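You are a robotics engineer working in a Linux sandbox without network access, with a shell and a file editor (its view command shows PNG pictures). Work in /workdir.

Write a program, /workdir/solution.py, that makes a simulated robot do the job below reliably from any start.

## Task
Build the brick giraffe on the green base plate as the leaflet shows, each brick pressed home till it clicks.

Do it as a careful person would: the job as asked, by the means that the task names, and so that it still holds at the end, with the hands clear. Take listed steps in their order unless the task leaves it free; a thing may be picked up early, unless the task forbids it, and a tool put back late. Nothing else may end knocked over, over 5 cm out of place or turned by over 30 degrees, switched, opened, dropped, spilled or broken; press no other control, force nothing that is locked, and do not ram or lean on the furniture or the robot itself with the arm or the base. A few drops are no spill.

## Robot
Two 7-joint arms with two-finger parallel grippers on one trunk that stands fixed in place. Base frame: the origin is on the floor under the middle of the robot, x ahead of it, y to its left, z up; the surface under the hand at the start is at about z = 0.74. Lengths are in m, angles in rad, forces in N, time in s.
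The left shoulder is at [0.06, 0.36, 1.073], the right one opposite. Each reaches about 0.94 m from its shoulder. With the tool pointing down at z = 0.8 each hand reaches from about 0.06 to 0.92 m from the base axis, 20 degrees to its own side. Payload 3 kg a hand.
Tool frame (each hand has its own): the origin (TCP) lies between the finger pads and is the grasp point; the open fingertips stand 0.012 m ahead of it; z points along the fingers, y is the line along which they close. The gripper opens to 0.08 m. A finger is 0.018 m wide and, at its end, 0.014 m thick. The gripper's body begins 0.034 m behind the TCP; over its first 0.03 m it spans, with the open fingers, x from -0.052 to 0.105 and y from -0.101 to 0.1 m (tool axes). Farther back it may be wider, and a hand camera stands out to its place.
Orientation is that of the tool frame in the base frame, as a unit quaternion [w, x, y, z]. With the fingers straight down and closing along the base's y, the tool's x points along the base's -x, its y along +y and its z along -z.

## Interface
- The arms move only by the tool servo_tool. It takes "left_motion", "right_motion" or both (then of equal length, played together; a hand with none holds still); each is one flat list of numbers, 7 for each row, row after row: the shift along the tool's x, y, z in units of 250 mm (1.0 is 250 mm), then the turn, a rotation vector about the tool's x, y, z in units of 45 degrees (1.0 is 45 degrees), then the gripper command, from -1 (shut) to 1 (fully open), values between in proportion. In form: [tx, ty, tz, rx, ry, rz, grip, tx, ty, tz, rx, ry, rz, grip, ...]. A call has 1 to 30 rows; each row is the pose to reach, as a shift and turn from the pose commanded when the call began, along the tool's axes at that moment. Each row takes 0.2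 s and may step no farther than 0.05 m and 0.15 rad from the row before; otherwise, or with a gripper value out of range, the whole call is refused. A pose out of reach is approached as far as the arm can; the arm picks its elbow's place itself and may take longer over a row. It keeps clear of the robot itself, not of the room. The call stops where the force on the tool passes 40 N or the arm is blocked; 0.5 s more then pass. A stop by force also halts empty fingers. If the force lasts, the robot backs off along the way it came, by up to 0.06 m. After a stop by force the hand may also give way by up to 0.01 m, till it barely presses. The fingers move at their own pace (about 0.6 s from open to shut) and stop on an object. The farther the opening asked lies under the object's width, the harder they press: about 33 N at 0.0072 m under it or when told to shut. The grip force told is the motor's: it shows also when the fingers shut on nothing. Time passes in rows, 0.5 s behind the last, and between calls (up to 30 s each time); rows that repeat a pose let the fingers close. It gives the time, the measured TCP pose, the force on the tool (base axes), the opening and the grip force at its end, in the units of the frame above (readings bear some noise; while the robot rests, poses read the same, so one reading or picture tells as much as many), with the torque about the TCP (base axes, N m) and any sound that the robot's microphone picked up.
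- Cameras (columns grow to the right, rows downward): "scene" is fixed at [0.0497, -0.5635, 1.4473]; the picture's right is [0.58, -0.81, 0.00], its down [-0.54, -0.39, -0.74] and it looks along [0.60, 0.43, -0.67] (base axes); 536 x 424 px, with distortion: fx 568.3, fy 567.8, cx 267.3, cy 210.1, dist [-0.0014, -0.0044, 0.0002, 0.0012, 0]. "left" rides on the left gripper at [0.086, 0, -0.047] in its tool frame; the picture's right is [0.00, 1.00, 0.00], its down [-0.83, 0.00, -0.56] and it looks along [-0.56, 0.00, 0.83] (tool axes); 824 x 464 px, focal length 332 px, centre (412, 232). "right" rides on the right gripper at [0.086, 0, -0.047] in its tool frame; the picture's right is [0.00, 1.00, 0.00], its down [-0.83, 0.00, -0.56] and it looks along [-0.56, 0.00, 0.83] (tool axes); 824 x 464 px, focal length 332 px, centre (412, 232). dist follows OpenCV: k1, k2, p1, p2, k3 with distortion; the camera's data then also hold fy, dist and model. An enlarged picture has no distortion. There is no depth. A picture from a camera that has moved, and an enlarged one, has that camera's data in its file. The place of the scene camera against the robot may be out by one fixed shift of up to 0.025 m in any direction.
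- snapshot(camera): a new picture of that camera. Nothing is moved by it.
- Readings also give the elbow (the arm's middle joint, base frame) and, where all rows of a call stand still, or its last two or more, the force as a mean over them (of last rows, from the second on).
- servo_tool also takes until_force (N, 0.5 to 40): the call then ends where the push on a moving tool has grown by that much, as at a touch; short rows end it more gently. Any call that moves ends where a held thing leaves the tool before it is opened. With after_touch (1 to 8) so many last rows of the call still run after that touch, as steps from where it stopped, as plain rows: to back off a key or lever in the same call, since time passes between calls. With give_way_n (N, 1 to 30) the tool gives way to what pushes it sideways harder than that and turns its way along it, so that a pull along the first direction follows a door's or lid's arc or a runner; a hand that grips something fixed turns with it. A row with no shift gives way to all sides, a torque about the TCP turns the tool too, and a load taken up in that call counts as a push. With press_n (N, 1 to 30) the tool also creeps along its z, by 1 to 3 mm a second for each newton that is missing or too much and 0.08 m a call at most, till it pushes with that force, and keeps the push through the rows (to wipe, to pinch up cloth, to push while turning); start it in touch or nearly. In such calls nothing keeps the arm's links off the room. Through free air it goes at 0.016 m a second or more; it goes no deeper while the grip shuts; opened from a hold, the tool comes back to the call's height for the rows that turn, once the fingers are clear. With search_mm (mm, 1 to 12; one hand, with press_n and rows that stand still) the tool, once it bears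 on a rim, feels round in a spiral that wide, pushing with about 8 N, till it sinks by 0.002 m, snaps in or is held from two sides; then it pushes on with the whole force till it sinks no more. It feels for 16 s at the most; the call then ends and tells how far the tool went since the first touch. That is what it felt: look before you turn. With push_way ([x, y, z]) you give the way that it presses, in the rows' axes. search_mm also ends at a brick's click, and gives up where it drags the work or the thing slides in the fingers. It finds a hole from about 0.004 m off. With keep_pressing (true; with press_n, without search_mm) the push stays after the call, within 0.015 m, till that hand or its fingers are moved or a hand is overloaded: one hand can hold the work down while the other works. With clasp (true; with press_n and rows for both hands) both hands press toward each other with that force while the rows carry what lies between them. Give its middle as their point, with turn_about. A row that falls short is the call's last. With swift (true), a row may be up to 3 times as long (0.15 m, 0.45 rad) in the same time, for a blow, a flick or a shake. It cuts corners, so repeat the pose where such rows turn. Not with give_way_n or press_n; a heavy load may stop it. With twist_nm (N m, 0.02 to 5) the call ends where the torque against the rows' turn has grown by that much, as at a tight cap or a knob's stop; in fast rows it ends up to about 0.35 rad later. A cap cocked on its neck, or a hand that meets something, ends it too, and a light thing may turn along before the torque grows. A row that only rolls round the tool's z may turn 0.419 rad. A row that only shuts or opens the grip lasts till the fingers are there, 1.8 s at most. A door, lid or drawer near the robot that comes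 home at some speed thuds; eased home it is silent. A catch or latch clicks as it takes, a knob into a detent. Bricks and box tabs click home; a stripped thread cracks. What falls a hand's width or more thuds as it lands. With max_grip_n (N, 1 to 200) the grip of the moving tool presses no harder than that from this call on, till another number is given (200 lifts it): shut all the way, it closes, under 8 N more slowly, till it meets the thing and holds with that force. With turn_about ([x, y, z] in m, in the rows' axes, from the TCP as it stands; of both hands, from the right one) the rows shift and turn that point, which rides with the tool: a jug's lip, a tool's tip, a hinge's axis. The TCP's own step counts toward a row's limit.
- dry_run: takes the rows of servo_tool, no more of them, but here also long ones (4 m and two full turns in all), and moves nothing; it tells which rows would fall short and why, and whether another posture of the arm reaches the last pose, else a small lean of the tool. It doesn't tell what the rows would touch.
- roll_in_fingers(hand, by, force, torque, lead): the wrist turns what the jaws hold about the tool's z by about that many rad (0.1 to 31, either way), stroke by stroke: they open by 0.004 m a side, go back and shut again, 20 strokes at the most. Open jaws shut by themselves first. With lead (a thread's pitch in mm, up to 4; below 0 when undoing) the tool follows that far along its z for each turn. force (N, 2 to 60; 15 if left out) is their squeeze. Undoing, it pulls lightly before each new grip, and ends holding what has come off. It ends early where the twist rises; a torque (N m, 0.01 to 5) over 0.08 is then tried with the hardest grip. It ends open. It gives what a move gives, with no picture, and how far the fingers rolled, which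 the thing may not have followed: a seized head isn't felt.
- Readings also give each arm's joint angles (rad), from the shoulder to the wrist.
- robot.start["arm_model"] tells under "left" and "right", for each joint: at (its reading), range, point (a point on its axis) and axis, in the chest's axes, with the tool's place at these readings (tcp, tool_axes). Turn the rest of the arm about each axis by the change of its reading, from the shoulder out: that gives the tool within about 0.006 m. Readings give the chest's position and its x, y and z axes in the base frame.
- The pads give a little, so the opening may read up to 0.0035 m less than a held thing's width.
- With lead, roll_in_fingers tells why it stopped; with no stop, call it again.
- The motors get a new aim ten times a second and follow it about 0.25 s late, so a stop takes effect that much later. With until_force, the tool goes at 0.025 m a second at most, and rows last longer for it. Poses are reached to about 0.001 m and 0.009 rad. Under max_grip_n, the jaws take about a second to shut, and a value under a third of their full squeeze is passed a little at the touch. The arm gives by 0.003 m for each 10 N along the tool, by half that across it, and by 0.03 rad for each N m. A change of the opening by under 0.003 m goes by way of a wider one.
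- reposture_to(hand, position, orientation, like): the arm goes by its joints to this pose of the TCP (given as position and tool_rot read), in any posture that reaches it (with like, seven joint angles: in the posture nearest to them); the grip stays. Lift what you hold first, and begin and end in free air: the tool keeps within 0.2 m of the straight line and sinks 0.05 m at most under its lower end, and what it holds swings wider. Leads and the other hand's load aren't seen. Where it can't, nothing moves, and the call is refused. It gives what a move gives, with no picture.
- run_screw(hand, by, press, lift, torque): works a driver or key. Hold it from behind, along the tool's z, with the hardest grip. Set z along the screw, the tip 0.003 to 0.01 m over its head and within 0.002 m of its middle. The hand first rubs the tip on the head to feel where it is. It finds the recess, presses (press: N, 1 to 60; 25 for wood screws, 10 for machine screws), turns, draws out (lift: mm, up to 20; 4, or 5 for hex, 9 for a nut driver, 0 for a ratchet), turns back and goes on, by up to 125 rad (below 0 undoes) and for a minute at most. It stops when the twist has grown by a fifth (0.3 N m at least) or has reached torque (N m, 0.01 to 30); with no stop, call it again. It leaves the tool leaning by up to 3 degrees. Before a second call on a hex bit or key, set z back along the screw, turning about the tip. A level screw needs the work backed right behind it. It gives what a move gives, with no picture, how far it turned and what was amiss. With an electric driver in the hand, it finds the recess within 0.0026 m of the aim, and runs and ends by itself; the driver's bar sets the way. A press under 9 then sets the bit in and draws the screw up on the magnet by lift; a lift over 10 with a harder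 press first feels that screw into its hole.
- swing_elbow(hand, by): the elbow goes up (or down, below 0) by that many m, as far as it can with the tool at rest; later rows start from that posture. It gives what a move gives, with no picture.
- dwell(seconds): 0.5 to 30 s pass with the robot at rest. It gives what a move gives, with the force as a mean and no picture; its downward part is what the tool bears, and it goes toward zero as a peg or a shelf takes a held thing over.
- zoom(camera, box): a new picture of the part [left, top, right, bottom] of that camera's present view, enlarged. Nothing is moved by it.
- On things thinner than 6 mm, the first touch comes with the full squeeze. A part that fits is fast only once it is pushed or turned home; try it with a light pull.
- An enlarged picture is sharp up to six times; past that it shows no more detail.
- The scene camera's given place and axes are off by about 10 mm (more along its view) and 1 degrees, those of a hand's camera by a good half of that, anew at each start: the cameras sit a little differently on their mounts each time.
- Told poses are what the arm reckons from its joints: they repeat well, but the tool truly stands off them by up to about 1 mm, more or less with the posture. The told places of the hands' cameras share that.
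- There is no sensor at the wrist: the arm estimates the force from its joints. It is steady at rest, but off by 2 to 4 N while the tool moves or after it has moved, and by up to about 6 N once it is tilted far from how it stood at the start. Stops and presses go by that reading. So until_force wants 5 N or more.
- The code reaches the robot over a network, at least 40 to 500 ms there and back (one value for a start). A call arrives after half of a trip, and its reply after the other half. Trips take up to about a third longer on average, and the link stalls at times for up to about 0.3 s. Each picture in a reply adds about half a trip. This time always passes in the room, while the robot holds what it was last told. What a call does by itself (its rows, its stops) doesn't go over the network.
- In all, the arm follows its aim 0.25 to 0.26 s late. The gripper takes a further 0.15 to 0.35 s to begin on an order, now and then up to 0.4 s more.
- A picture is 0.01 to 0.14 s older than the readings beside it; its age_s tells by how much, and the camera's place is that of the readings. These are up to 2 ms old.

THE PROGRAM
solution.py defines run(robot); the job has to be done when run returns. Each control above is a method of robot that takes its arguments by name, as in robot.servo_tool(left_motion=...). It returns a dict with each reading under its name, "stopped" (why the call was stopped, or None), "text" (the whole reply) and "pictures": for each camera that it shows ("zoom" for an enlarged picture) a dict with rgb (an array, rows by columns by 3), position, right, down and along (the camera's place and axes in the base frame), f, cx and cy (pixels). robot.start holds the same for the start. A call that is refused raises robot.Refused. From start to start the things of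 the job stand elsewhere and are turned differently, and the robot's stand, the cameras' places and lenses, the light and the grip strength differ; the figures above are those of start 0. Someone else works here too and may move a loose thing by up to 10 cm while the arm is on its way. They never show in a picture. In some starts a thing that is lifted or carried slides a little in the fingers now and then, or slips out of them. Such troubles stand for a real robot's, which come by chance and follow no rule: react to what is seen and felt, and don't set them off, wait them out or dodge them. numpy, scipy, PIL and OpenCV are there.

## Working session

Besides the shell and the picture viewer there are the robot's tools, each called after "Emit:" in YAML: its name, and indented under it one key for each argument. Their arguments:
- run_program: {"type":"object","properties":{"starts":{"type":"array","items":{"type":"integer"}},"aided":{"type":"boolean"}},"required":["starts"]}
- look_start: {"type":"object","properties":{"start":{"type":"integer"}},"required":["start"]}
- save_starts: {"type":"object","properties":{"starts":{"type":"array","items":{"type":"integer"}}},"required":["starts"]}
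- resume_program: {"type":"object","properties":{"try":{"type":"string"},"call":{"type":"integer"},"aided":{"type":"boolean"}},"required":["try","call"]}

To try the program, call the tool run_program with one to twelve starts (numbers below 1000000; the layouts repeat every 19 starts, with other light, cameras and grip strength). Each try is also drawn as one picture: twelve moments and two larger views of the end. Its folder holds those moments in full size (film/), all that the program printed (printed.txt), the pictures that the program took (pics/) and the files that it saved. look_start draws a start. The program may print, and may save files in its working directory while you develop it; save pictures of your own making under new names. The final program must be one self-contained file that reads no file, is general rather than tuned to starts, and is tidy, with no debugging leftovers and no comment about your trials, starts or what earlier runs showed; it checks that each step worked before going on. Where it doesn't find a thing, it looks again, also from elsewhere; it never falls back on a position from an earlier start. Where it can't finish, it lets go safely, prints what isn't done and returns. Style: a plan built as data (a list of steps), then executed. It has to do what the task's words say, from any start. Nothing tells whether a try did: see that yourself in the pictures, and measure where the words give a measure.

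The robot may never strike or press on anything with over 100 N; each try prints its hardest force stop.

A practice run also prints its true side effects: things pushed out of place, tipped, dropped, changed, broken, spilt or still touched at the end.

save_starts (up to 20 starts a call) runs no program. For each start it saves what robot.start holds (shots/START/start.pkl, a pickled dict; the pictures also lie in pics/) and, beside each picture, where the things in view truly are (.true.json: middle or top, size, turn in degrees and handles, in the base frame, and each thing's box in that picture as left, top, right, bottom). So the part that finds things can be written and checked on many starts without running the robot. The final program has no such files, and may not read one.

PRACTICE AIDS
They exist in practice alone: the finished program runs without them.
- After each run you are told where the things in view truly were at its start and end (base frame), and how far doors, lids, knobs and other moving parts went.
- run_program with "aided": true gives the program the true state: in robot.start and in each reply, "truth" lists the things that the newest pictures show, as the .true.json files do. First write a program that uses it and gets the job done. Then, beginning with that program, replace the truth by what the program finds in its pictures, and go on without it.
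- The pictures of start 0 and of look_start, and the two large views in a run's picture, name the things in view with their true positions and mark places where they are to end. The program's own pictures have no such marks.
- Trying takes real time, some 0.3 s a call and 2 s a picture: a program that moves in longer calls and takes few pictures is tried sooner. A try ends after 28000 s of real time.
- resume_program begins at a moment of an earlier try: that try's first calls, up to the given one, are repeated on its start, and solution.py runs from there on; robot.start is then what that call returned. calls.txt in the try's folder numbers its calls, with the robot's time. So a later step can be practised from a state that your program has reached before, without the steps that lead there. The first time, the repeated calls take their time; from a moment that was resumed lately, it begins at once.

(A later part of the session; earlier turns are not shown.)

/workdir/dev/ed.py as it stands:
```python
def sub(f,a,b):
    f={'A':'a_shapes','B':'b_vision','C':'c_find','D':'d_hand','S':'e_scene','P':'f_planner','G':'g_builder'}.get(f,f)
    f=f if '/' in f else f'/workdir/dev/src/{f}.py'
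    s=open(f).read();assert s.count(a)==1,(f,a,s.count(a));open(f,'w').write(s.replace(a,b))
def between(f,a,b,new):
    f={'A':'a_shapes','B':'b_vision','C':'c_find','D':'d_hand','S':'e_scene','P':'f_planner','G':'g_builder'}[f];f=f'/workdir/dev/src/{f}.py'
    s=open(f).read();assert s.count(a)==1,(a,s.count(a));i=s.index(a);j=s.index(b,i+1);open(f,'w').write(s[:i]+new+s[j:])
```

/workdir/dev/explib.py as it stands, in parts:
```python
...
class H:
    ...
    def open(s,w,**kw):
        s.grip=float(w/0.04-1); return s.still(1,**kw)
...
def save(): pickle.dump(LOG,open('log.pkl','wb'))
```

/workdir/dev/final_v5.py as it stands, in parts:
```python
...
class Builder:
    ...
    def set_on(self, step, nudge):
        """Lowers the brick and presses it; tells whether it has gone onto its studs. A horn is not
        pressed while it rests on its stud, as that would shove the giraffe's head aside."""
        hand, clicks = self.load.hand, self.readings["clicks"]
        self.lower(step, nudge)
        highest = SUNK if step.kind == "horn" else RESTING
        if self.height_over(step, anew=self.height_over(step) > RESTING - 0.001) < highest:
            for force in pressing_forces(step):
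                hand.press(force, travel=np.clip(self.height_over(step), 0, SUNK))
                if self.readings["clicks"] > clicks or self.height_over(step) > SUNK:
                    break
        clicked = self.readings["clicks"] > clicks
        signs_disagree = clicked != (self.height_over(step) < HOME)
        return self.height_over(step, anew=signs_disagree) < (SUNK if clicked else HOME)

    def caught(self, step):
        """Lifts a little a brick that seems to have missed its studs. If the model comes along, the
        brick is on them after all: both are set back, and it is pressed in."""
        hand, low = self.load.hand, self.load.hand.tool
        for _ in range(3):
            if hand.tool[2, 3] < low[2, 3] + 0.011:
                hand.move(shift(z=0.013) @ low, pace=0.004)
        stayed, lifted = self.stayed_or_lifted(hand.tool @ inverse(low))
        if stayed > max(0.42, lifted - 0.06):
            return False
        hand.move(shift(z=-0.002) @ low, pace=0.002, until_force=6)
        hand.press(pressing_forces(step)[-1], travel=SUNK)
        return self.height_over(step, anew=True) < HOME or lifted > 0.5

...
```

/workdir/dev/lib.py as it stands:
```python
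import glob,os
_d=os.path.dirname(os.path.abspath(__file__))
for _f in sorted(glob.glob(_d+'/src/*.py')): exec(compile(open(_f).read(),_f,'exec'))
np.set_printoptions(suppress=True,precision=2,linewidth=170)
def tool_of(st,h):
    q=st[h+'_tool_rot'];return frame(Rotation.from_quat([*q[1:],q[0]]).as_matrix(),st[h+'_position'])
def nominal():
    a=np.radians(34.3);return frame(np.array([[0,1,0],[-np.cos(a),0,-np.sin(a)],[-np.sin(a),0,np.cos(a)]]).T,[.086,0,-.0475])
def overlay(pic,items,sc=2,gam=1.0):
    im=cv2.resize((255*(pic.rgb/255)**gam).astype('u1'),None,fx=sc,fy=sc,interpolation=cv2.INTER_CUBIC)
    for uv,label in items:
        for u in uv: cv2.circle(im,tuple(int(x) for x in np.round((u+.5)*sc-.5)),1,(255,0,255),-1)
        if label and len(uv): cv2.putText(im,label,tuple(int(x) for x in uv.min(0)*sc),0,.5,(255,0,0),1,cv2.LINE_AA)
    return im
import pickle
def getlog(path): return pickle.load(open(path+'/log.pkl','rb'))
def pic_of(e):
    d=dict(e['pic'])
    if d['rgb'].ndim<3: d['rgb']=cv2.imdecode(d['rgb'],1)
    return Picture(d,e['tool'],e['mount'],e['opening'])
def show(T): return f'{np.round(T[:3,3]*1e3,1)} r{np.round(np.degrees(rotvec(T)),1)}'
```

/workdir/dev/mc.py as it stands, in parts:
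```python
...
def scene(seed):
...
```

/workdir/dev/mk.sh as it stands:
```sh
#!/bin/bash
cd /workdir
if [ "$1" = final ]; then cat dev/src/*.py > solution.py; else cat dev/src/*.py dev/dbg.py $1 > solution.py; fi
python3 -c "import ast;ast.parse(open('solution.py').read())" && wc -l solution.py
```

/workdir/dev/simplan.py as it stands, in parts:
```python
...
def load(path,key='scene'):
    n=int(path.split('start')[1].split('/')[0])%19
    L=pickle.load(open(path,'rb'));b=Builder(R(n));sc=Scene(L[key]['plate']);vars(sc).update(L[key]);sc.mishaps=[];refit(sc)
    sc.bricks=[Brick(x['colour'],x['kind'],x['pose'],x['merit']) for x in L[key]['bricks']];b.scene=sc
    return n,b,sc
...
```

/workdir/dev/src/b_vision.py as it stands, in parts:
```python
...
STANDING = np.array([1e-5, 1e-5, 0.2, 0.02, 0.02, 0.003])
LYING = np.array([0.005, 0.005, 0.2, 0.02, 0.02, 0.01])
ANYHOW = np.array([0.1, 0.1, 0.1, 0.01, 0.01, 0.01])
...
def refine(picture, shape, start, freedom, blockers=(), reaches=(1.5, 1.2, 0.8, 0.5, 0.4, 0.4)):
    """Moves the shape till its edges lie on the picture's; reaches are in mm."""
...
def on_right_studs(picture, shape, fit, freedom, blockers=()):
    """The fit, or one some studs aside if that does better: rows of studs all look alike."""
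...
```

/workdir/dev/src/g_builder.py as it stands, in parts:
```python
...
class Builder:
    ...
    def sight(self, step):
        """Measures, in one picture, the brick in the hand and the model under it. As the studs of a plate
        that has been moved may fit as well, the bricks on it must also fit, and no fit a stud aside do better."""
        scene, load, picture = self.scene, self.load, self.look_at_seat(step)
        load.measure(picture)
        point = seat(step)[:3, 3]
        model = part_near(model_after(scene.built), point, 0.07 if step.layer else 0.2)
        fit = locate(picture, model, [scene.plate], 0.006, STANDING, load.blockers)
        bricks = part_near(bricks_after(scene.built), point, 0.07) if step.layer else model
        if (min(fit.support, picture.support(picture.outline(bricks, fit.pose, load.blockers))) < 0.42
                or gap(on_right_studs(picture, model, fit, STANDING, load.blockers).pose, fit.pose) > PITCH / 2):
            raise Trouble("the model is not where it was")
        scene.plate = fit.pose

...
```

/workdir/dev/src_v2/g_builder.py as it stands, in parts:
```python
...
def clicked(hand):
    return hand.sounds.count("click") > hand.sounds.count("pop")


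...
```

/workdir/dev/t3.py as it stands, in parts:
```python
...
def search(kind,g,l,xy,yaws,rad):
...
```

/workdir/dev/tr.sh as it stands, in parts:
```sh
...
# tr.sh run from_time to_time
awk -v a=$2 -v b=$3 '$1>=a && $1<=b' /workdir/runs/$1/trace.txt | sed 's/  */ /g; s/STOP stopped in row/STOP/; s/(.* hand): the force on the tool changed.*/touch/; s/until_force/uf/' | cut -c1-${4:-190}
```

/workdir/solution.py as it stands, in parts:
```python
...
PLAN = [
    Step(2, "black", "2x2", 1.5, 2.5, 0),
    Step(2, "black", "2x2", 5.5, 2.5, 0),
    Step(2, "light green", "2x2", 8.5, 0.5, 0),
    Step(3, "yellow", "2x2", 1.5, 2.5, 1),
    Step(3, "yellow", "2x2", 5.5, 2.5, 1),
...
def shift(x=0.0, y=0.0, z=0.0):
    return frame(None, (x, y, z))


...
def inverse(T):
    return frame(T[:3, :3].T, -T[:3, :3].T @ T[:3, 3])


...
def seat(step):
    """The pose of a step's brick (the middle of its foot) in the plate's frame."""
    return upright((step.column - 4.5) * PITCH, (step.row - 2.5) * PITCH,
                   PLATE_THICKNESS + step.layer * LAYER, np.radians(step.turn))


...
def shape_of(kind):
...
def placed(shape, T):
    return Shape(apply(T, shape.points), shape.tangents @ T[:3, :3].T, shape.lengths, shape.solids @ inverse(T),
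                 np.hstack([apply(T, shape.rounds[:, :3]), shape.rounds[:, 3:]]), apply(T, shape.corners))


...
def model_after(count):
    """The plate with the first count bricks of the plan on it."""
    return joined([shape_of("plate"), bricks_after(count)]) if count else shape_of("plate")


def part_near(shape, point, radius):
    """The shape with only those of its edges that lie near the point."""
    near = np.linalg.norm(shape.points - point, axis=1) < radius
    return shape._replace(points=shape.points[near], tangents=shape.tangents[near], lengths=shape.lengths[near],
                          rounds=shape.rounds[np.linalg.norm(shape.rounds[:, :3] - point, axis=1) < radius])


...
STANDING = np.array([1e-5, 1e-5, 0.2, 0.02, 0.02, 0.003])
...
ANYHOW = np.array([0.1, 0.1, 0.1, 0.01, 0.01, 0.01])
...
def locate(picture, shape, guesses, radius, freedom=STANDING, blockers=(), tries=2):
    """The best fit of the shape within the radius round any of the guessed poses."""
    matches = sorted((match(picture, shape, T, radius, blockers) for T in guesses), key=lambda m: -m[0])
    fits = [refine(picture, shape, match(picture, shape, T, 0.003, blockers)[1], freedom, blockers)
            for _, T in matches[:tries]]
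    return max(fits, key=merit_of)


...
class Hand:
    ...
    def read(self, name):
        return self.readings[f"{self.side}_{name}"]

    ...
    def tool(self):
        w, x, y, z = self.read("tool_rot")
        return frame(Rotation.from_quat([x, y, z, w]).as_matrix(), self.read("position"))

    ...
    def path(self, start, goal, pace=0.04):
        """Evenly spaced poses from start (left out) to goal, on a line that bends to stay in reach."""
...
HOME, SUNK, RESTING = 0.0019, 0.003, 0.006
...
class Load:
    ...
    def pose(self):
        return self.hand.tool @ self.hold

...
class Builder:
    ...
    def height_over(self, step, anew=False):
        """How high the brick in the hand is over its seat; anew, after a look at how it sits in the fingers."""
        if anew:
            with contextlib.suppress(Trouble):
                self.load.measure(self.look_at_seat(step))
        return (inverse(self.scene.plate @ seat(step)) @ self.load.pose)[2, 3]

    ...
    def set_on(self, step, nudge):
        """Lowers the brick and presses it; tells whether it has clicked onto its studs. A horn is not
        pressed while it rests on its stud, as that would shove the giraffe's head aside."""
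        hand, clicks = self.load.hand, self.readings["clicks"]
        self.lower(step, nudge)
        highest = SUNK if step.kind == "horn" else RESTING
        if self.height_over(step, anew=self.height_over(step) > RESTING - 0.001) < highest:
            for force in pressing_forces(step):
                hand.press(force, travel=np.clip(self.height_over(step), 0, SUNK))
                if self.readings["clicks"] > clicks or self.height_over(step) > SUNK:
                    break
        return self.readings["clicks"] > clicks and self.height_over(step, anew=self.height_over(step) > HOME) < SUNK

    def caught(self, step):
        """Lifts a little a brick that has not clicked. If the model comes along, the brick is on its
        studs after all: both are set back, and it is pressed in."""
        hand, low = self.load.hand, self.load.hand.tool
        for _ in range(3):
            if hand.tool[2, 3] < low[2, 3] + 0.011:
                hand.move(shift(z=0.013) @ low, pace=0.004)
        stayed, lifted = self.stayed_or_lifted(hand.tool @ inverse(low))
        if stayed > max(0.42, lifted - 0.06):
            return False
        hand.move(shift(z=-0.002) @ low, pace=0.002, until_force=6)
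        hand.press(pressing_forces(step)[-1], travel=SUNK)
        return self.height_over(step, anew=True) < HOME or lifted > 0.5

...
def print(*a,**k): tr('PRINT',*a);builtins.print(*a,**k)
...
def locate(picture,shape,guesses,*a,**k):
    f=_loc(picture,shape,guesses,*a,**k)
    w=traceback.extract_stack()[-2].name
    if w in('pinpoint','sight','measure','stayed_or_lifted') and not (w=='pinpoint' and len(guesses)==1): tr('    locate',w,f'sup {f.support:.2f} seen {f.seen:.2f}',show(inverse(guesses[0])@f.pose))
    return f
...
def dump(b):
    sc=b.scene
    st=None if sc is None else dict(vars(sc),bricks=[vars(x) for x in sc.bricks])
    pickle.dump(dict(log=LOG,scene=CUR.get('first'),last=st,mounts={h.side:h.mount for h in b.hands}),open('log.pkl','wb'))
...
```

Emit:
run_program:
  starts: [111,114,113,110]

```text
start 111: the program ran to its end; ended at 895 s after 440 calls; force stops 1, the hardest at 40 N; side effects: none; picture: runs/029_start111/film.png
truly, at the start (base frame, m): green base plate middle [0.569, 0.134, 0.754], turned 3.0 degrees; black two-by-two brick middle [0.483, 0.024, 0.761], turned 175.0 degrees; black two-by-two brick middle [0.715, -0.238, 0.761], turned 62.0 degrees; light green two-by-two brick middle [0.485, -0.155, 0.761], turned 31.0 degrees; yellow two-by-two brick middle [0.669, -0.037, 0.761], turned 60.0 degrees; yellow two-by-two brick middle [0.564, -0.039, 0.761], turned 141.0 degrees; yellow two-by-two brick middle [0.623, 0.51, 0.752], turned -175.0 degrees; yellow two-by-two brick middle [0.452, -0.036, 0.761], turned -1.0 degrees; yellow two-by-six brick middle [0.529, 0.368, 0.761], turned -89.0 degrees; yellow two-by-two sloped brick middle [0.718, 0.212, 0.761], turned 4.0 degrees; brown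 two-by-two brick middle [0.717, 0.495, 0.752], turned -116.0 degrees; yellow two-by-two brick middle [0.607, 0.349, 0.761], turned 97.0 degrees; yellow two-by-two sloped brick middle [0.634, 0.421, 0.761], turned 113.0 degrees; brown two-by-two brick middle [0.691, -0.154, 0.761], turned 88.0 degrees; yellow two-by-two brick middle [0.693, 0.049, 0.761], turned -168.0 degrees; brown two-by-two brick middle [0.471, 0.275, 0.761], turned 95.0 degrees
truly, at the end (base frame, m): green base plate middle [0.587, 0.135, 0.754], turned 3.0 degrees; black two-by-two brick middle [0.539, 0.132, 0.767], turned -177.0 degrees; black two-by-two brick middle [0.603, 0.135, 0.767], turned 93.0 degrees; light green two-by-two brick middle [0.653, 0.106, 0.767], turned 3.0 degrees; yellow two-by-two brick middle [0.603, 0.135, 0.806], turned 93.0 degrees; yellow two-by-two brick middle [0.603, 0.135, 0.786], turned -177.0 degrees; yellow two-by-two brick middle [0.602, 0.134, 0.921], turned -177.0 degrees; yellow two-by-two brick middle [0.539, 0.132, 0.806], turned 3.0 degrees; yellow two-by-six brick middle [0.571, 0.133, 0.825], turned -177.0 degrees; yellow two-by-two sloped brick middle [0.571, 0.133, 0.863], turned -177.0 degrees; brown two-by-two brick middle [0.603, 0.134, 0.863], turned -87.0 degrees; yellow two-by-two brick middle [0.603, 0.135, 0.844], turned 93.0 degrees; yellow two-by-two sloped brick middle [0.539, 0.132, 0.844], turned -177.0 degrees; brown two-by-two brick middle [0.602, 0.134, 0.902], turned 93.0 degrees; yellow two-by-two brick middle [0.539, 0.132, 0.786], turned -177.0 degrees; brown two-by-two brick middle [0.571, 0.133, 0.844], turned -177.0 degrees
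20 of 20 bricks are built in
real 1683 sim 895.3

start 114: the program ran to its end; ended at 1542 s after 563 calls; force stops 0; side effects: none; picture: runs/029_start114/film.png
truly, at the start (base frame, m): green base plate middle [0.619, -0.155, 0.754], turned -80.0 degrees; black two-by-two brick middle [0.748, -0.082, 0.761], turned 17.0 degrees; black two-by-two brick middle [0.702, -0.46, 0.761], turned -33.0 degrees; light green two-by-two brick middle [0.728, -0.321, 0.761], turned -17.0 degrees; yellow two-by-two brick middle [0.519, -0.151, 0.761], turned 43.0 degrees; yellow two-by-two brick middle [0.601, -0.416, 0.761], turned 135.0 degrees; yellow two-by-two brick middle [0.55, 0.368, 0.752], turned -97.0 degrees; yellow two-by-two brick middle [0.719, -0.003, 0.761], turned 69.0 degrees; yellow two-by-six brick middle [0.551, 0.235, 0.761], turned 148.0 degrees; yellow two-by-two sloped brick middle [0.439, 0.099, 0.752], turned -14.0 degrees; brown two-by-two brick middle [0.658, 0.226, 0.761], turned 74.0 degrees; yellow two-by-two brick middle [0.76, -0.194, 0.761], turned 172.0 degrees; yellow two-by-two sloped brick middle [0.584, 0.005, 0.761], turned 84.0 degrees; brown two-by-two brick middle [0.712, -0.172, 0.761], turned -9.0 degrees; yellow two-by-two brick middle [0.73, 0.139, 0.761], turned 169.0 degrees; brown two-by-two brick middle [0.638, 0.173, 0.761], turned -68.0 degrees
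truly, at the end (base frame, m): green base plate middle [0.628, -0.145, 0.754], turned -81.0 degrees; black two-by-two brick middle [0.635, -0.192, 0.768], turned 9.0 degrees; black two-by-two brick middle [0.625, -0.129, 0.768], turned 9.0 degrees; light green two-by-two brick middle [0.65, -0.076, 0.767], turned 9.0 degrees; yellow two-by-two brick middle [0.634, -0.192, 0.787], turned 9.0 degrees; yellow two-by-two brick middle [0.633, -0.192, 0.806], turned 99.0 degrees; yellow two-by-two brick middle [0.617, -0.131, 0.921], turned -81.0 degrees; yellow two-by-two brick middle [0.623, -0.129, 0.806], turned 99.0 degrees; yellow two-by-six brick middle [0.627, -0.161, 0.825], turned 99.0 degrees; yellow two-by-two sloped brick middle [0.625, -0.161, 0.864], turned -81.0 degrees; brown two-by-two brick middle [0.618, -0.131, 0.902], turned 99.0 degrees; yellow two-by-two brick middle [0.624, -0.129, 0.787], turned -171.0 degrees; yellow two-by-two sloped brick middle [0.631, -0.193, 0.845], turned -81.0 degrees; brown two-by-two brick middle [0.626, -0.161, 0.845], turned -81.0 degrees; yellow two-by-two brick middle [0.621, -0.13, 0.845], turned -171.0 degrees; brown two-by-two brick middle [0.62, -0.13, 0.864], turned -81.0 degrees
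  trouble: the model is not where it was
  trouble: the model is not where it was
  trouble: the model is not where it was
  trouble: the model is not where it was
  trouble: the model is not where it was
  trouble: the model is not where it was
  trouble: the model is not where it was
  trouble: the model is not where it was
perhaps not done: 3 of the joints were not heard to click home
not done: leaflet step 11, black horn
19 of 20 bricks are built in
real 2777 sim 1542.3

start 113: the program ran to its end; ended at 1150 s after 493 calls; force stops 2, the hardest at 40 N; side effects: none; picture: runs/029_start113/film.png
truly, at the start (base frame, m): green base plate middle [0.691, -0.144, 0.754], turned -177.0 degrees; black two-by-two brick middle [0.531, 0.022, 0.761], turned -147.0 degrees; black two-by-two brick middle [0.489, -0.199, 0.761], turned -170.0 degrees; light green two-by-two brick middle [0.729, -0.443, 0.761], turned 154.0 degrees; yellow two-by-two brick middle [0.559, -0.461, 0.761], turned 3.0 degrees; yellow two-by-two brick middle [0.609, -0.313, 0.761], turned -15.0 degrees; yellow two-by-two brick middle [0.671, 0.048, 0.761], turned 59.0 degrees; yellow two-by-two brick middle [0.617, -0.053, 0.761], turned -164.0 degrees; yellow two-by-six brick middle [0.561, 0.392, 0.752], turned -169.0 degrees; yellow two-by-two sloped brick middle [0.576, 0.261, 0.761], turned 100.0 degrees; brown two-by-two brick middle [0.693, 0.205, 0.761], turned 76.0 degrees; yellow two-by-two brick middle [0.66, 0.27, 0.761], turned 81.0 degrees; yellow two-by-two sloped brick middle [0.591, 0.141, 0.761], turned 28.0 degrees; brown two-by-two brick middle [0.519, -0.14, 0.761], turned 83.0 degrees; yellow two-by-two brick middle [0.58, 0.333, 0.752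], turned 145.0 degrees; brown two-by-two brick middle [0.714, 0.12, 0.761], turned 55.0 degrees
truly, at the end (base frame, m): green base plate middle [0.689, -0.143, 0.754], turned -175.0 degrees; black two-by-two brick middle [0.642, -0.148, 0.767], turned -175.0 degrees; black two-by-two brick middle [0.705, -0.142, 0.767], turned -175.0 degrees; light green two-by-two brick middle [0.756, -0.169, 0.767], turned -174.0 degrees; yellow two-by-two brick middle [0.705, -0.142, 0.806], turned 5.0 degrees; yellow two-by-two brick middle [0.705, -0.142, 0.786], turned 5.0 degrees; yellow two-by-two brick middle [0.642, -0.148, 0.806], turned 95.0 degrees; yellow two-by-two brick middle [0.642, -0.148, 0.786], turned -175.0 degrees; yellow two-by-six brick middle [0.674, -0.146, 0.825], turned -175.0 degrees; yellow two-by-two sloped brick middle [0.674, -0.147, 0.863], turned -174.0 degrees; brown two-by-two brick middle [0.704, -0.145, 0.902], turned 6.0 degrees; yellow two-by-two brick middle [0.705, -0.144, 0.883], turned 6.0 degrees; yellow two-by-two sloped brick middle [0.642, -0.149, 0.844], turned -175.0 degrees; brown two-by-two brick middle [0.674, -0.146, 0.844], turned 95.0 degrees; yellow two-by-two brick middle [0.703, -0.145, 0.921], turned -174.0 degrees; brown two-by-two brick middle [0.705, -0.144, 0.863], turned -174.0 degrees
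  trouble: the brick slipped out of the fingers
perhaps not done: 1 of the joints were not heard to click home
20 of 20 bricks are built in
real 2019 sim 1150.0

start 110: the program ran to its end; ended at 804 s after 393 calls; force stops 0; side effects: none; picture: runs/029_start110/film.png
truly, at the start (base frame, m): green base plate middle [0.453, 0.001, 0.754], turned -169.0 degrees; black two-by-two brick middle [0.368, 0.108, 0.761], turned -91.0 degrees; black two-by-two brick middle [0.378, -0.354, 0.761], turned 87.0 degrees; light green two-by-two brick middle [0.352, -0.302, 0.761], turned -159.0 degrees; yellow two-by-two brick middle [0.546, -0.239, 0.761], turned 107.0 degrees; yellow two-by-two brick middle [0.445, -0.115, 0.761], turned 105.0 degrees; yellow two-by-two brick middle [0.308, 0.081, 0.761], turned -56.0 degrees; yellow two-by-two brick middle [0.433, -0.295, 0.761], turned -44.0 degrees; yellow two-by-six brick middle [0.377, 0.314, 0.761], turned 169.0 degrees; yellow two-by-two sloped brick middle [0.463, 0.412, 0.752], turned -26.0 degrees; brown two-by-two brick middle [0.331, -0.089, 0.761], turned 164.0 degrees; yellow two-by-two brick middle [0.382, 0.449, 0.752], turned -107.0 degrees; yellow two-by-two sloped brick middle [0.324, 0.157, 0.761], turned 69.0 degrees; brown two-by-two brick middle [0.509, -0.144, 0.761], turned 104.0 degrees; yellow two-by-two brick middle [0.476, 0.111, 0.761], turned 103.0 degrees; brown two-by-two brick middle [0.411, 0.248, 0.761], turned -22.0 degrees
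truly, at the end (base frame, m): green base plate middle [0.464, 0.01, 0.754], turned -171.0 degrees; black two-by-two brick middle [0.416, 0.003, 0.767], turned -81.0 degrees; black two-by-two brick middle [0.479, 0.013, 0.767], turned 99.0 degrees; light green two-by-two brick middle [0.532, -0.012, 0.767], turned -81.0 degrees; yellow two-by-two brick middle [0.48, 0.012, 0.844], turned 99.0 degrees; yellow two-by-two brick middle [0.416, 0.003, 0.786], turned 99.0 degrees; yellow two-by-two brick middle [0.416, 0.002, 0.806], turned -81.0 degrees; yellow two-by-two brick middle [0.48, 0.011, 0.921], turned -81.0 degrees; yellow two-by-six brick middle [0.448, 0.007, 0.825], turned 9.0 degrees; yellow two-by-two sloped brick middle [0.448, 0.007, 0.863], turned -171.0 degrees; brown two-by-two brick middle [0.48, 0.011, 0.902], turned -171.0 degrees; yellow two-by-two brick middle [0.48, 0.011, 0.883], turned -81.0 degrees; yellow two-by-two sloped brick middle [0.416, 0.002, 0.844], turned -171.0 degrees; brown two-by-two brick middle [0.448, 0.007, 0.844], turned 99.0 degrees; yellow two-by-two brick middle [0.479, 0.012, 0.786], turned 99.0 degrees; brown two-by-two brick middle [0.48, 0.012, 0.863], turned -81.0 degrees
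20 of 20 bricks are built in
real 1451 sim 804.3
```

```bash
cd /workdir; for s in 111 114 113 110; do echo == $s; grep "MUTED\|pop\|-> caught\|true loose [1-9]\|40 N\|passed" runs/029_start$s/trace.txt | sed 's/err.*HEARD/HEARD/' | cut -c1-90 | tr '\n' '|' | sed 's/  */ /g'; echo; done; n=$(grep -n "pop" runs/029_start114/trace.txt | head -1 | cut -d: -f1); sed -n "$((n-12)),$((n+8))p" runs/029_start114/trace.txt | cut -c1-150,190-260
```

```text
== 111
 142.2 -> caught True| 164.5 MUTED| 176.2 -> caught True| 305.8 MUTED| 305.8 play l 8 {'press_n': 30} [555.6 129.3 831.7] h-176.4 tilt0.6 HEARD click| 314.0 -> caught True| 329.4 play l 1 [587.1 130.7 831.5] h-176.4 tilt0.1 HEARD pop| 406.4 MUTED| 420.5 -> caught True| 442.5 play l 1 [524.1 129. 851.1] h3.6 tilt0.2 HEARD pop, click| 613.1 -> caught False| 632.8 -> caught False| 652.1 -> caught False| 668.3 MUTED| 685.0 -> caught True| 699.9 play r 1 [606.3 133. 947.6] h-175.9 tilt0.2 HEARD pop, click| 778.0 play l 5 [587.7 122.6 987.6] h-87.0 tilt0.4 HEARD click, pop| 789.7 MUTED| 791.8 play l 8 {'press_n': 16} [590. 120.8 985.2] h-87.0 tilt1.4 HEARD pop, click| 791.8 -> caught True| 837.1 -> caught False| 851.6 MUTED| 855.3 play l 5 [588.5 136.3 986.7] h-87.7 tilt0.7 HEARD pop| 865.1 play l 8 {'press_n': 16} [591.7 136.1 984.4] h-87.6 tilt1.5 HEARD pop| 865.1 -> caught True|
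== 114
 186.7 MUTED| 200.8 -> caught True| 352.8 MUTED| 366.0 -> caught True| 509.2 MUTED| 526.0 -> caught True| 741.3 MUTED| 760.1 -> caught True| 846.1 play l 8 {'press_n': 30} [ 615.6 -129.6 969.5] h-80.5 tilt3.6 HEARD pop| 848.0 play l 5 [ 613.4 -129.3 968.6] h-80.5 tilt2.8 HEARD pop, pop| 864.1 play l 8 {'press_n': 30} [ 614.9 -128.9 965.8] h-80.5 tilt4.8 HEARD click, po| 864.1 -> caught True| 877.5 play l 4 [ 613.2 -129.2 990.4] h-81.4 tilt0.1 HEARD pop| 897.1 true loose 4| 928.0 -> caught False| 949.9 -> caught False| 963.0 MUTED| 967.3 play l 5 [ 621.9 -141.4 986.8] h-82.6 tilt0.6 HEARD pop| 978.2 play l 9 {'until_force': 6} [ 623.9 -142.3 986.8] h-82.6 tilt1.3 HEARD click,| 980.6 -> caught True| 1011.0 true loose 3|
== 113
 173.3 MUTED| 173.3 -> caught True| 182.6 play r 8 {'press_n': 30} [ 756.5 -172.7 772.5] h4.2 tilt0.7 err [-0.1 -0.3 -2| 336.9 MUTED| 347.5 -> caught True| 366.9 play r 8 {'press_n': 30} [ 701.7 -146.8 824.2] h4.6 tilt0.9 err [-0.2 -0.5 -8| 481.4 MUTED| 496.8 -> caught True| 822.9 MUTED| 840.6 -> caught True| 1001.3 MUTED| 1009.1 play r 4 [ 693.4 -157.1 998.4] h6.9 tilt1.2 HEARD pop| 1020.5 -> caught True| 1101.2 MUTED| 1105.2 play r 5 [ 690.3 -143.9 987.7] h96.2 tilt0.6 HEARD pop, pop| 1118.2 play r 8 {'press_n': 16} [ 691.2 -140.7 985.4] h96.5 tilt0.8 HEARD click, pop| 1118.2 -> caught True| 1146.4 true loose 1|
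== 110
 170.4 MUTED| 180.8 -> caught True| 307.9 MUTED| 317.9 -> caught True| 417.6 MUTED| 430.9 -> caught True| 588.6 MUTED| 605.8 -> caught True| 675.6 -> caught False| 689.7 MUTED| 705.9 play r 10 {'until_force': 6} [468.5 -3.8 984.5] h8.9 tilt0.4 HEARD pop, click| 708.1 -> caught True| 758.4 MUTED| 762.1 play l 5 [466. 13.6 988.6] h-82.6 tilt0.7 HEARD pop| 774.5 -> caught True| 796.8 play l 1 [467.2 14.4 986.3] h-82.6 tilt0.4 HEARD pop|
  836.3     play l 27  [ 614.2 -138.7 1006.6] h-81.1 tilt0.6 err [-1.8  0.8 -0. ] F [ 1.4 -2.4 -0.1] op 0.0309 g 35.7  
  836.3 sight 
  836.3     look 63 left f=437
  836.3     locate measure sup 0.86 seen 0.12 [-0.7  0.5 -1.1] r[-0.1 -2.4 -0.4]
  836.3     locate sight sup 0.72 seen 0.59 [-0.1  0.6 -1.4] r[-0.  -0.  -0.7]
  836.3   -> sight plate [ 618.7 -155.4  748. ] h98.8 tilt0.0 grip [ 1.5  0.  19.7] h-179.6 tilt2.6
  836.3 set_on 
  836.3 lower 
  840.3     play l 4 {'until_force': 9} [ 614.9 -129.9  975.9] h-80.7 tilt2.6 err [0.2 0.4 0.6] F [ 0.4 -2.   1.1] op 0.0309 g 35.6  
  841.6     play l 2 {'until_force': 9} [ 614.7 -129.9  973.7] h-80.7 tilt2.6 err [-0.1  0.2 -0.1] F [-0.4 -1.1  1.4] op 0.0309 g 35.5  
  843.6     play l 6 {'until_force': 6} [ 615.7 -130.4  971.2] h-80.5 tilt2.5 err [ 1.  -0.4  6.4] F [ 0.6 -1.6  1.2] op 0.0309 g 35.4 STOP stopped inol changed by as much 
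  843.6   -> lower rel [-0.2 -1.   4.9] r[-0.1 -0.1  0.3]
  846.1     play l 8 {'press_n': 30} [ 615.6 -129.6  969.5] h-80.5 tilt3.6 err [-0.1  0.8 -1.7] F [ 3.7 -0.9 29.3] op 0.0309 g 36.4  HEARD pop
  846.1   -> set_on False rel [ 0.3 -1.4  3.3] r[-1.1  0.7  0.3]
  846.1 caught 
  848.0     play l 5  [ 613.4 -129.3  968.6] h-80.5 tilt2.8 err [ -2.2   0.3 -13.9] F [-0.2 -1.3  8.9] op 0.0309 g 35.3  HEARD pop, pop
  849.8     play l 5  [ 614.4 -129.   975.7] h-80.5 tilt3.1 err [-1.2  0.6 -6.8] F [-0.6 -2.1 -1. ] op 0.0309 g 35.5  
  851.3     play l 3  [ 616.5 -129.2  983.2] h-80.5 tilt3.8 err [0.9 0.4 0.7] F [ 0.4 -1.1 -0.4] op 0.0309 g 36.2  
  851.3     look 64 left f=332
  851.3     locate stayed_or_lifted sup 0.15 seen 3.12 [-6.   3.   0.8] r[-0.   0.   0.2]
  851.3     locate stayed_or_lifted sup 0.32 seen 3.00 [-2.6  5.3  0.3] r[-0.2  0.4  0.6]
```

```bash
cd /workdir; python3 - <<'E'
import sys;sys.path.insert(0,'dev')
from ed import *
sub('G','''tells whether it has clicked onto its studs. A horn is not''','''tells whether it has gone onto its studs. A horn is not''')
sub('G','''        return self.readings["clicks"] > clicks and self.height_over(step, anew=self.height_over(step) > HOME) < SUNK
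''','''        clicked = self.readings["clicks"] > clicks
        signs_disagree = clicked != (self.height_over(step) < HOME)
        return self.height_over(step, anew=signs_disagree) < (SUNK if clicked else HOME)
''')
sub('G','''        """Lifts a little a brick that has not clicked. If the model comes along, the brick is on its
        studs after all: both are set back, and it is pressed in."""''','''        """Lifts a little a brick that seems to have missed its studs. If the model comes along, the
        brick is on them after all: both are set back, and it is pressed in."""''')
E
dev/mk.sh final; diff dev/final_v5.py solution.py | grep -c '^[<>]'
python3 - <<'E'
import glob,re
n=0
for r in sorted(glob.glob('runs/0[12]*/trace.txt')):
    if int(r[5:8])<17 or int(r[5:8]) in (23,24,29): continue
    n+=1;ev=[];step=0
    for l in open(r):
        if '========' in l: step=int(l.split('======== ')[1].split()[0])
        if 'caught True' in l: ev.append(f'{step}:caught')
        if 'HEARD' in l and 'pop' in l: ev.append(f'{step}:'+l.split('HEARD')[1].strip())
    if ev: print(r[5:-10],ev)
print(n)
E
cat > dev/t65.py <<'E'
import sys,glob,re;sys.path.insert(0,'dev')
from lib import *
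out=[]
for r in sorted(glob.glob('runs/02[2578]_*'))[int(sys.argv[1])::2]:
    L=getlog(r)['log'];T=open(r+'/trace.txt').read().split('\n')
    for i,l in enumerate(T):
        if re.search(r'\d sight',l) and ' look ' in T[i+1]:
            e=L[int(T[i+1].split()[2])];seg=T[i:i+22]
            lo=next((s for s in seg if '-> lower' in s),None);so=next((s for s in seg if '-> set_on' in s),None)
            b=e['scene']['built']
            if not lo or not so or b<3 or any('PRINT' in s for s in seg[:8]): continue
            num=lambda s:np.array([float(x) for x in re.findall(r'-?\d+\.\d*',s.split('rel')[1])[:3]])
            p=pic_of(e);k,h=e['load'];pl=e['scene']['plate'];st=PLAN[b];s=shape_of(k)
            bl=[placed(s,locate(p,s,[p.tool@h],.004,ANYHOW).pose).solids];m=part_near(model_after(b),seat(st)[:3,3],.07)
            f=locate(p,m,[pl],.006,STANDING,bl);d={}
            fl=shift(z=e['scene']['floor']-pl[2,3])@pl
            for name,g,sz in (('floor.3',fl,.1),('floor.1',fl,.033),('prev.3',pl,.1),('floor3',fl,1)):
                o=locate(p,m,[g],.006,STANDING*[1,1,1,1,1,sz],bl);d[name]=(inverse(f.pose@seat(st))@o.pose@seat(st))[:3,3]*1e3
            out.append(dict(r=r,b=b,low=num(lo),end=num(so),ok='True' in so,d=d))
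pickle.dump(out,open(f'dev/t65_{sys.argv[1]}.pkl','wb'))
E
export OMP_NUM_THREADS=1; (python3 dev/t65.py 0 & python3 dev/t65.py 1; wait); cat > dev/t66.py <<'E'
import pickle,numpy as np
np.set_printoptions(precision=2,suppress=True)
R=sum((pickle.load(open(f'dev/t65_{k}.pkl','rb')) for k in (0,1)),[])
for grp,sel in (('bricks',lambda x:x['b']<18),('horns',lambda x:x['b']>=18)):
    S=[x for x in R if sel(x)];ok=np.array([x['ok'] for x in S]);print(grp,len(S),(~ok).sum())
    for name in ('cur','floor.3','floor.1','prev.3','floor3'):
        d=np.array([x['d'].get(name,np.zeros(3)) for x in S]);lo=np.array([x['low'] for x in S])-d;en=np.array([x['end'] for x in S])-d
        r=np.linalg.norm(lo[:,:2],axis=1);auc=(r[~ok][:,None]>r[ok]).mean()
        print(' ',name,'hit z',np.percentile(en[ok,2],[0,5,50,95,99,100]),'miss z',np.percentile(en[~ok,2],[0,10,50]),'hit r',np.percentile(r[ok],[50,90]),'auc',round(auc,2))
E
python3 dev/t66.py
```

```text
1909 solution.py
23
017_start43 ['11:caught']
017_start55 ['3:caught', '13:caught']
021_start59 ['7:caught']
021_start60 ['16:caught']
022_start76 ['1:caught']
022_start79 ['6:pop']
025_start87 ['11:caught']
53
Still running in the background as job /tmp/bash_jobs.1000/0b0f3330b2c9 (pid 11386).
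```

```bash
tail -12 /tmp/bash_jobs.1000/0b0f3330b2c9/stdout; cat /tmp/bash_jobs.1000/0b0f3330b2c9/stderr | tail -3
```

```text
bricks 491 26
  cur hit z [-16.8  -1.   -0.2   0.3   0.7   1.1] miss z [2.3  3.1  3.35] hit r [0.36 0.67] auc 0.64
  floor.3 hit z [-16.74  -0.99  -0.19   0.3    0.64   3.76] miss z [2.88 3.22 3.48] hit r [0.36 0.67] auc 0.7
  floor.1 hit z [-16.53  -0.83  -0.11   0.41   0.69   4.01] miss z [3.3  3.46 3.73] hit r [0.4  0.71] auc 0.75
  prev.3 hit z [-16.76  -1.03  -0.2    0.31   0.67   2.98] miss z [2.49 3.13 3.48] hit r [0.38 0.67] auc 0.68
  floor3 hit z [-16.8   -1.01  -0.2    0.3    0.7    1.41] miss z [2.31 3.09 3.35] hit r [0.36 0.67] auc 0.66
horns 99 37
  cur hit z [-1.3  -0.8  -0.1   0.6   0.68  0.8 ] miss z [3.   3.26 4.  ] hit r [0.41 0.78] auc 0.69
  floor.3 hit z [-1.26 -0.8  -0.04  0.54  0.7   0.77] miss z [3.14 3.43 4.01] hit r [0.42 0.74] auc 0.8
  floor.1 hit z [-1.23 -0.91 -0.03  0.81  0.9   0.92] miss z [3.23 3.64 4.25] hit r [0.45 0.93] auc 0.84
  prev.3 hit z [-1.52 -0.73 -0.07  0.58  0.69  0.74] miss z [3.04 3.31 3.95] hit r [0.41 0.78] auc 0.73
  floor3 hit z [-1.29 -0.81 -0.06  0.6   0.69  0.8 ] miss z [3.   3.26 3.99] hit r [0.41 0.78] auc 0.72
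```

```bash
cd /workdir; cat >> dev/t66.py <<'E'
print()
for grp,sel in (('bricks',lambda x:x['b']<18),('horns',lambda x:x['b']>=18)):
    S=[x for x in R if sel(x)];ok=np.array([x['ok'] for x in S])
    for name in('floor.3','floor.1'):
        d=np.array([x['d'][name] for x in S]);res=[]
        for a in (-2,-1,0,.5,1,1.5,2,3):
            r=np.linalg.norm((np.array([x['low'] for x in S])-a*d)[:,:2],axis=1);res.append((a,round((r[~ok][:,None]>r[ok]).mean(),2)))
        print(grp,name,[(a,float(b)) for a,b in res],'|d|',np.percentile(np.linalg.norm(d[:,:2],axis=1),[50,90,100]),'dz',np.percentile(d[:,2],[5,50,95]))
for x in R:
    z=x['end'][2]-x['d']['floor.1'][2]
    if x['ok'] and (z>1.0 or z<-2): print(x['r'],x['b'],x['end'],x['d']['floor.1'])
E
python3 dev/t66.py | sed -n '/^$/,$p'
```

```text
bricks floor.3 [(-2, 0.62), (-1, 0.63), (0, 0.64), (0.5, 0.69), (1, 0.7), (1.5, 0.72), (2, 0.73), (3, 0.74)] |d| [0.02 0.08 1.36] dz [-0.17 -0.01  0.06]
bricks floor.1 [(-2, 0.53), (-1, 0.56), (0, 0.64), (0.5, 0.72), (1, 0.75), (1.5, 0.77), (2, 0.78), (3, 0.78)] |d| [0.08 0.35 1.47] dz [-0.69 -0.05  0.3 ]
horns floor.3 [(-2, 0.64), (-1, 0.68), (0, 0.69), (0.5, 0.75), (1, 0.8), (1.5, 0.81), (2, 0.83), (3, 0.84)] |d| [0.06 0.18 0.7 ] dz [-0.21 -0.03  0.25]
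horns floor.1 [(-2, 0.6), (-1, 0.6), (0, 0.69), (0.5, 0.82), (1, 0.84), (1.5, 0.84), (2, 0.83), (3, 0.81)] |d| [0.27 0.7  1.37] dz [-0.92 -0.13  0.77]
runs/025_start86 17 [-0.7  0.3 -5. ] [ 0.03 -0.    0.04]
runs/025_start90 7 [-0.2  0.1 -0.9] [-0.84 -0.05 -2.03]
runs/027_start96 17 [-0.2 -0.3 -3.7] [-0.11  0.   -0.13]
runs/028_start111 16 [0.2 0.3 0.7] [-1.47  0.14 -3.31]
runs/028_start113 7 [ -0.7   0.3 -11.9] [ 0.09 -0.   -0.24]
runs/028_start113 11 [ -1.9  -0.9 -16.8] [ 0.17 -0.01 -0.27]
runs/028_start113 17 [-1.   0.2 -6.9] [-0.24 -0.   -0.38]
runs/025_start85 10 [-0.5  0.1 -4.6] [-0.05  0.01 -0.07]
runs/028_start106 17 [ 0.1  0.2 -2.8] [-0.44  0.03 -0.6 ]
```

```bash
cd /workdir; cat > dev/t67.py <<'E'
import sys,glob,re;sys.path.insert(0,'dev')
from lib import *
out=[]
for r in sorted(glob.glob('runs/028_*'))[int(sys.argv[1])::2]:
    L=getlog(r)['log'];T=open(r+'/trace.txt').read().split('\n')
    for i,l in enumerate(T):
        if re.search(r'\d sight',l) and ' look ' in T[i+1] and not any('PRINT' in s for s in T[i:i+8]):
            e=L[int(T[i+1].split()[2])];b=e['scene']['built']
            p=pic_of(e);k,h=e['load'];pl=e['scene']['plate'];st=PLAN[b];s=shape_of(k)
            bl=[placed(s,p.tool@h).solids];m=part_near(model_after(b),seat(st)[:3,3],.07 if st.layer else .2)
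            row=[b]
            for dz in (0,-.002):
                fl=shift(z=e['scene']['floor']+dz-pl[2,3])@pl
                o=locate(p,m,[fl],.006,STANDING*[1,1,1,1,1,.033],bl);f=refine(p,m,o.pose,STANDING,bl)
                row+=[f.support-o.support,(f.pose-o.pose)[2,3]*1e3,(o.pose-fl)[2,3]*1e3]
            out.append(row)
np.save(f'dev/t67_{sys.argv[1]}.npy',out)
E
export OMP_NUM_THREADS=1; (python3 dev/t67.py 0 & python3 dev/t67.py 1; wait); python3 - <<'E'
import numpy as np
np.set_printoptions(precision=3,suppress=True,linewidth=150)
A=np.vstack([np.load(f'/workdir/dev/t67_{k}.npy') for k in(0,1)])
for lo,hi in((0,3),(3,8),(8,13),(13,18),(18,20)):
    S=A[(A[:,0]>=lo)&(A[:,0]<hi)];q=[0,10,50,90,100]
    print(lo,hi,len(S),'right: gain',np.percentile(S[:,1],q),'dz',np.percentile(S[:,2],q).round(1));print('     2mm off: gain',np.percentile(S[:,4],q),'dz',np.percentile(S[:,5],q).round(1),'own',np.percentile(S[:,6],q).round(1))
E
```

```text
0 3 38 right: gain [-0. -0.  0.  0.  0.] dz [-0. -0.  0.  0.  0.]
     2mm off: gain [-0.     0.     0.001  0.005  0.018] dz [0.  0.1 0.1 0.3 0.5] own [1.2 1.5 1.9 2.1 2.7]
3 8 60 right: gain [-0.012 -0.001  0.     0.001  0.039] dz [-0.3 -0.   0.   0.2  0.7]
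     2mm off: gain [-0.002  0.     0.005  0.111  0.171] dz [0.1 0.1 0.3 2.  2.7] own [0.2 0.3 1.7 2.3 2.7]
8 13 64 right: gain [-0.01  -0.004  0.002  0.016  0.042] dz [-0.4 -0.1  0.2  0.6  0.8]
     2mm off: gain [-0.035  0.002  0.053  0.124  0.312] dz [0.3 0.8 1.9 2.8 3.1] own [0.2 0.3 0.6 1.  1.6]
13 18 69 right: gain [-0.011 -0.002  0.001  0.006  0.074] dz [-0.8 -0.3  0.   0.6  2.6]
     2mm off: gain [-0.009 -0.003  0.016  0.074  0.169] dz [0.2 0.6 1.3 2.4 4.1] own [0.2 0.3 0.6 1.  1.3]
18 20 44 right: gain [-0.072 -0.008  0.002  0.027  0.13 ] dz [-1.6 -0.6  0.2  0.9  1.2]
     2mm off: gain [-0.057 -0.039  0.032  0.169  0.207] dz [0.1 0.8 2.1 3.  3.4] own [0.1 0.1 0.2 0.4 0.6]
```

```bash
cd /workdir; cat > dev/t68.py <<'E'
import sys,glob,re;sys.path.insert(0,'dev')
from lib import *
out=[]
for r in sorted(glob.glob('runs/02[2578]_*'))[int(sys.argv[1])::2]:
    L=getlog(r)['log'];T=open(r+'/trace.txt').read().split('\n');Z={}
    for i,l in enumerate(T):
        if '-> survey' in l: Z={}
        if re.search(r'\d sight',l) and ' look ' in T[i+1]:
            e=L[int(T[i+1].split()[2])];seg=T[i:i+22]
            lo=next((s for s in seg if '-> lower' in s),None);so=next((s for s in seg if '-> set_on' in s),None)
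            b=e['scene']['built']
            if not lo or not so or any('PRINT' in s for s in seg[:8]): continue
            num=lambda s:np.array([float(x) for x in re.findall(r'-?\d+\.\d*',s.split('rel')[1])[:3]])
            p=pic_of(e);k,h=e['load'];pl=e['scene']['plate'];st=PLAN[b];s=shape_of(k)
            bl=[placed(s,refine(p,s,p.tool@h,ANYHOW).pose).solids];m=part_near(model_after(b),seat(st)[:3,3],.07 if st.layer else .2)
            f=locate(p,m,[pl],.006,STANDING,bl);d={}
            for name,sz in (('rec.1',.033),('rec.05',.0167)):
                g=shift(z=Z.get(name,e['scene']['floor'])-pl[2,3])@pl
                o=locate(p,m,[g],.006,STANDING*[1,1,1,1,1,sz],bl);d[name]=(inverse(f.pose@seat(st))@o.pose@seat(st))[:3,3]*1e3;Z[name]=o.pose[2,3]
            if b>=3: out.append(dict(r=r,b=b,low=num(lo),end=num(so),ok='True' in so,d=d))
pickle.dump(out,open(f'dev/t68_{sys.argv[1]}.pkl','wb'))
E
export OMP_NUM_THREADS=1; (python3 dev/t68.py 0 & python3 dev/t68.py 1; wait); sed -e 's/t65_/t68_/; s/floor\.3/rec.05/g; s/floor\.1/rec.1/g; s/,.prev\.3.,.floor3.//' dev/t66.py > dev/t69.py; python3 dev/t69.py | head -13
```

```text
bricks 491 26
  cur hit z [-16.8  -1.   -0.2   0.3   0.7   1.1] miss z [2.3  3.1  3.35] hit r [0.36 0.67] auc 0.64
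  rec.05 hit z [-16.4   -0.91  -0.18   0.31   0.63   4.04] miss z [2.93 3.22 3.67] hit r [0.41 0.74] auc 0.74
  rec.1 hit z [-16.56  -0.93  -0.2    0.29   0.6    4.07] miss z [2.89 3.26 3.54] hit r [0.4 0.7] auc 0.72
horns 99 37
  cur hit z [-1.3  -0.8  -0.1   0.6   0.68  0.8 ] miss z [3.   3.26 4.  ] hit r [0.41 0.78] auc 0.69
  rec.05 hit z [-1.21 -0.7  -0.06  0.71  0.97  1.04] miss z [3.4  3.63 4.21] hit r [0.48 0.79] auc 0.84
  rec.1 hit z [-1.2  -0.65 -0.11  0.55  0.81  0.92] miss z [3.16 3.47 4.11] hit r [0.44 0.81] auc 0.81

bricks rec.05 [(-2, 0.57), (-1, 0.58), (0, 0.64), (0.5, 0.71), (1, 0.74), (1.5, 0.76), (2, 0.76), (3, 0.77)] |d| [0.11 0.38 1.48] dz [-0.65 -0.02  0.51]
bricks rec.1 [(-2, 0.61), (-1, 0.61), (0, 0.64), (0.5, 0.7), (1, 0.72), (1.5, 0.72), (2, 0.71), (3, 0.71)] |d| [0.06 0.26 1.5 ] dz [-0.48 -0.01  0.33]
horns rec.05 [(-2, 0.59), (-1, 0.59), (0, 0.69), (0.5, 0.81), (1, 0.84), (1.5, 0.84), (2, 0.82), (3, 0.79)] |d| [0.25 0.62 1.14] dz [-0.88 -0.1   0.66]
horns rec.1 [(-2, 0.67), (-1, 0.61), (0, 0.69), (0.5, 0.78), (1, 0.81), (1.5, 0.81), (2, 0.79), (3, 0.75)] |d| [0.15 0.45 0.9 ] dz [-0.57 -0.01  0.48]
```

```bash
cd /workdir; python3 - <<'E'
import sys;sys.path.insert(0,'dev')
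from ed import *
sub('B','''LYING = np.array(''','''SLIDING = np.array([1e-5, 1e-5, 0.2, 0.02, 0.02, 5e-5])
LYING = np.array(''')
sub('G','''fit = locate(picture, model, [scene.plate], 0.006, STANDING, load.blockers)''','''fit = locate(picture, model, [scene.plate], 0.006, SLIDING, load.blockers)''')
sub('G','''on_right_studs(picture, model, fit, STANDING, load.blockers)''','''on_right_studs(picture, model, fit, SLIDING, load.blockers)''')
E
cp -r dev/src dev/src_v6; dev/mk.sh
```

```text
1987 solution.py
```

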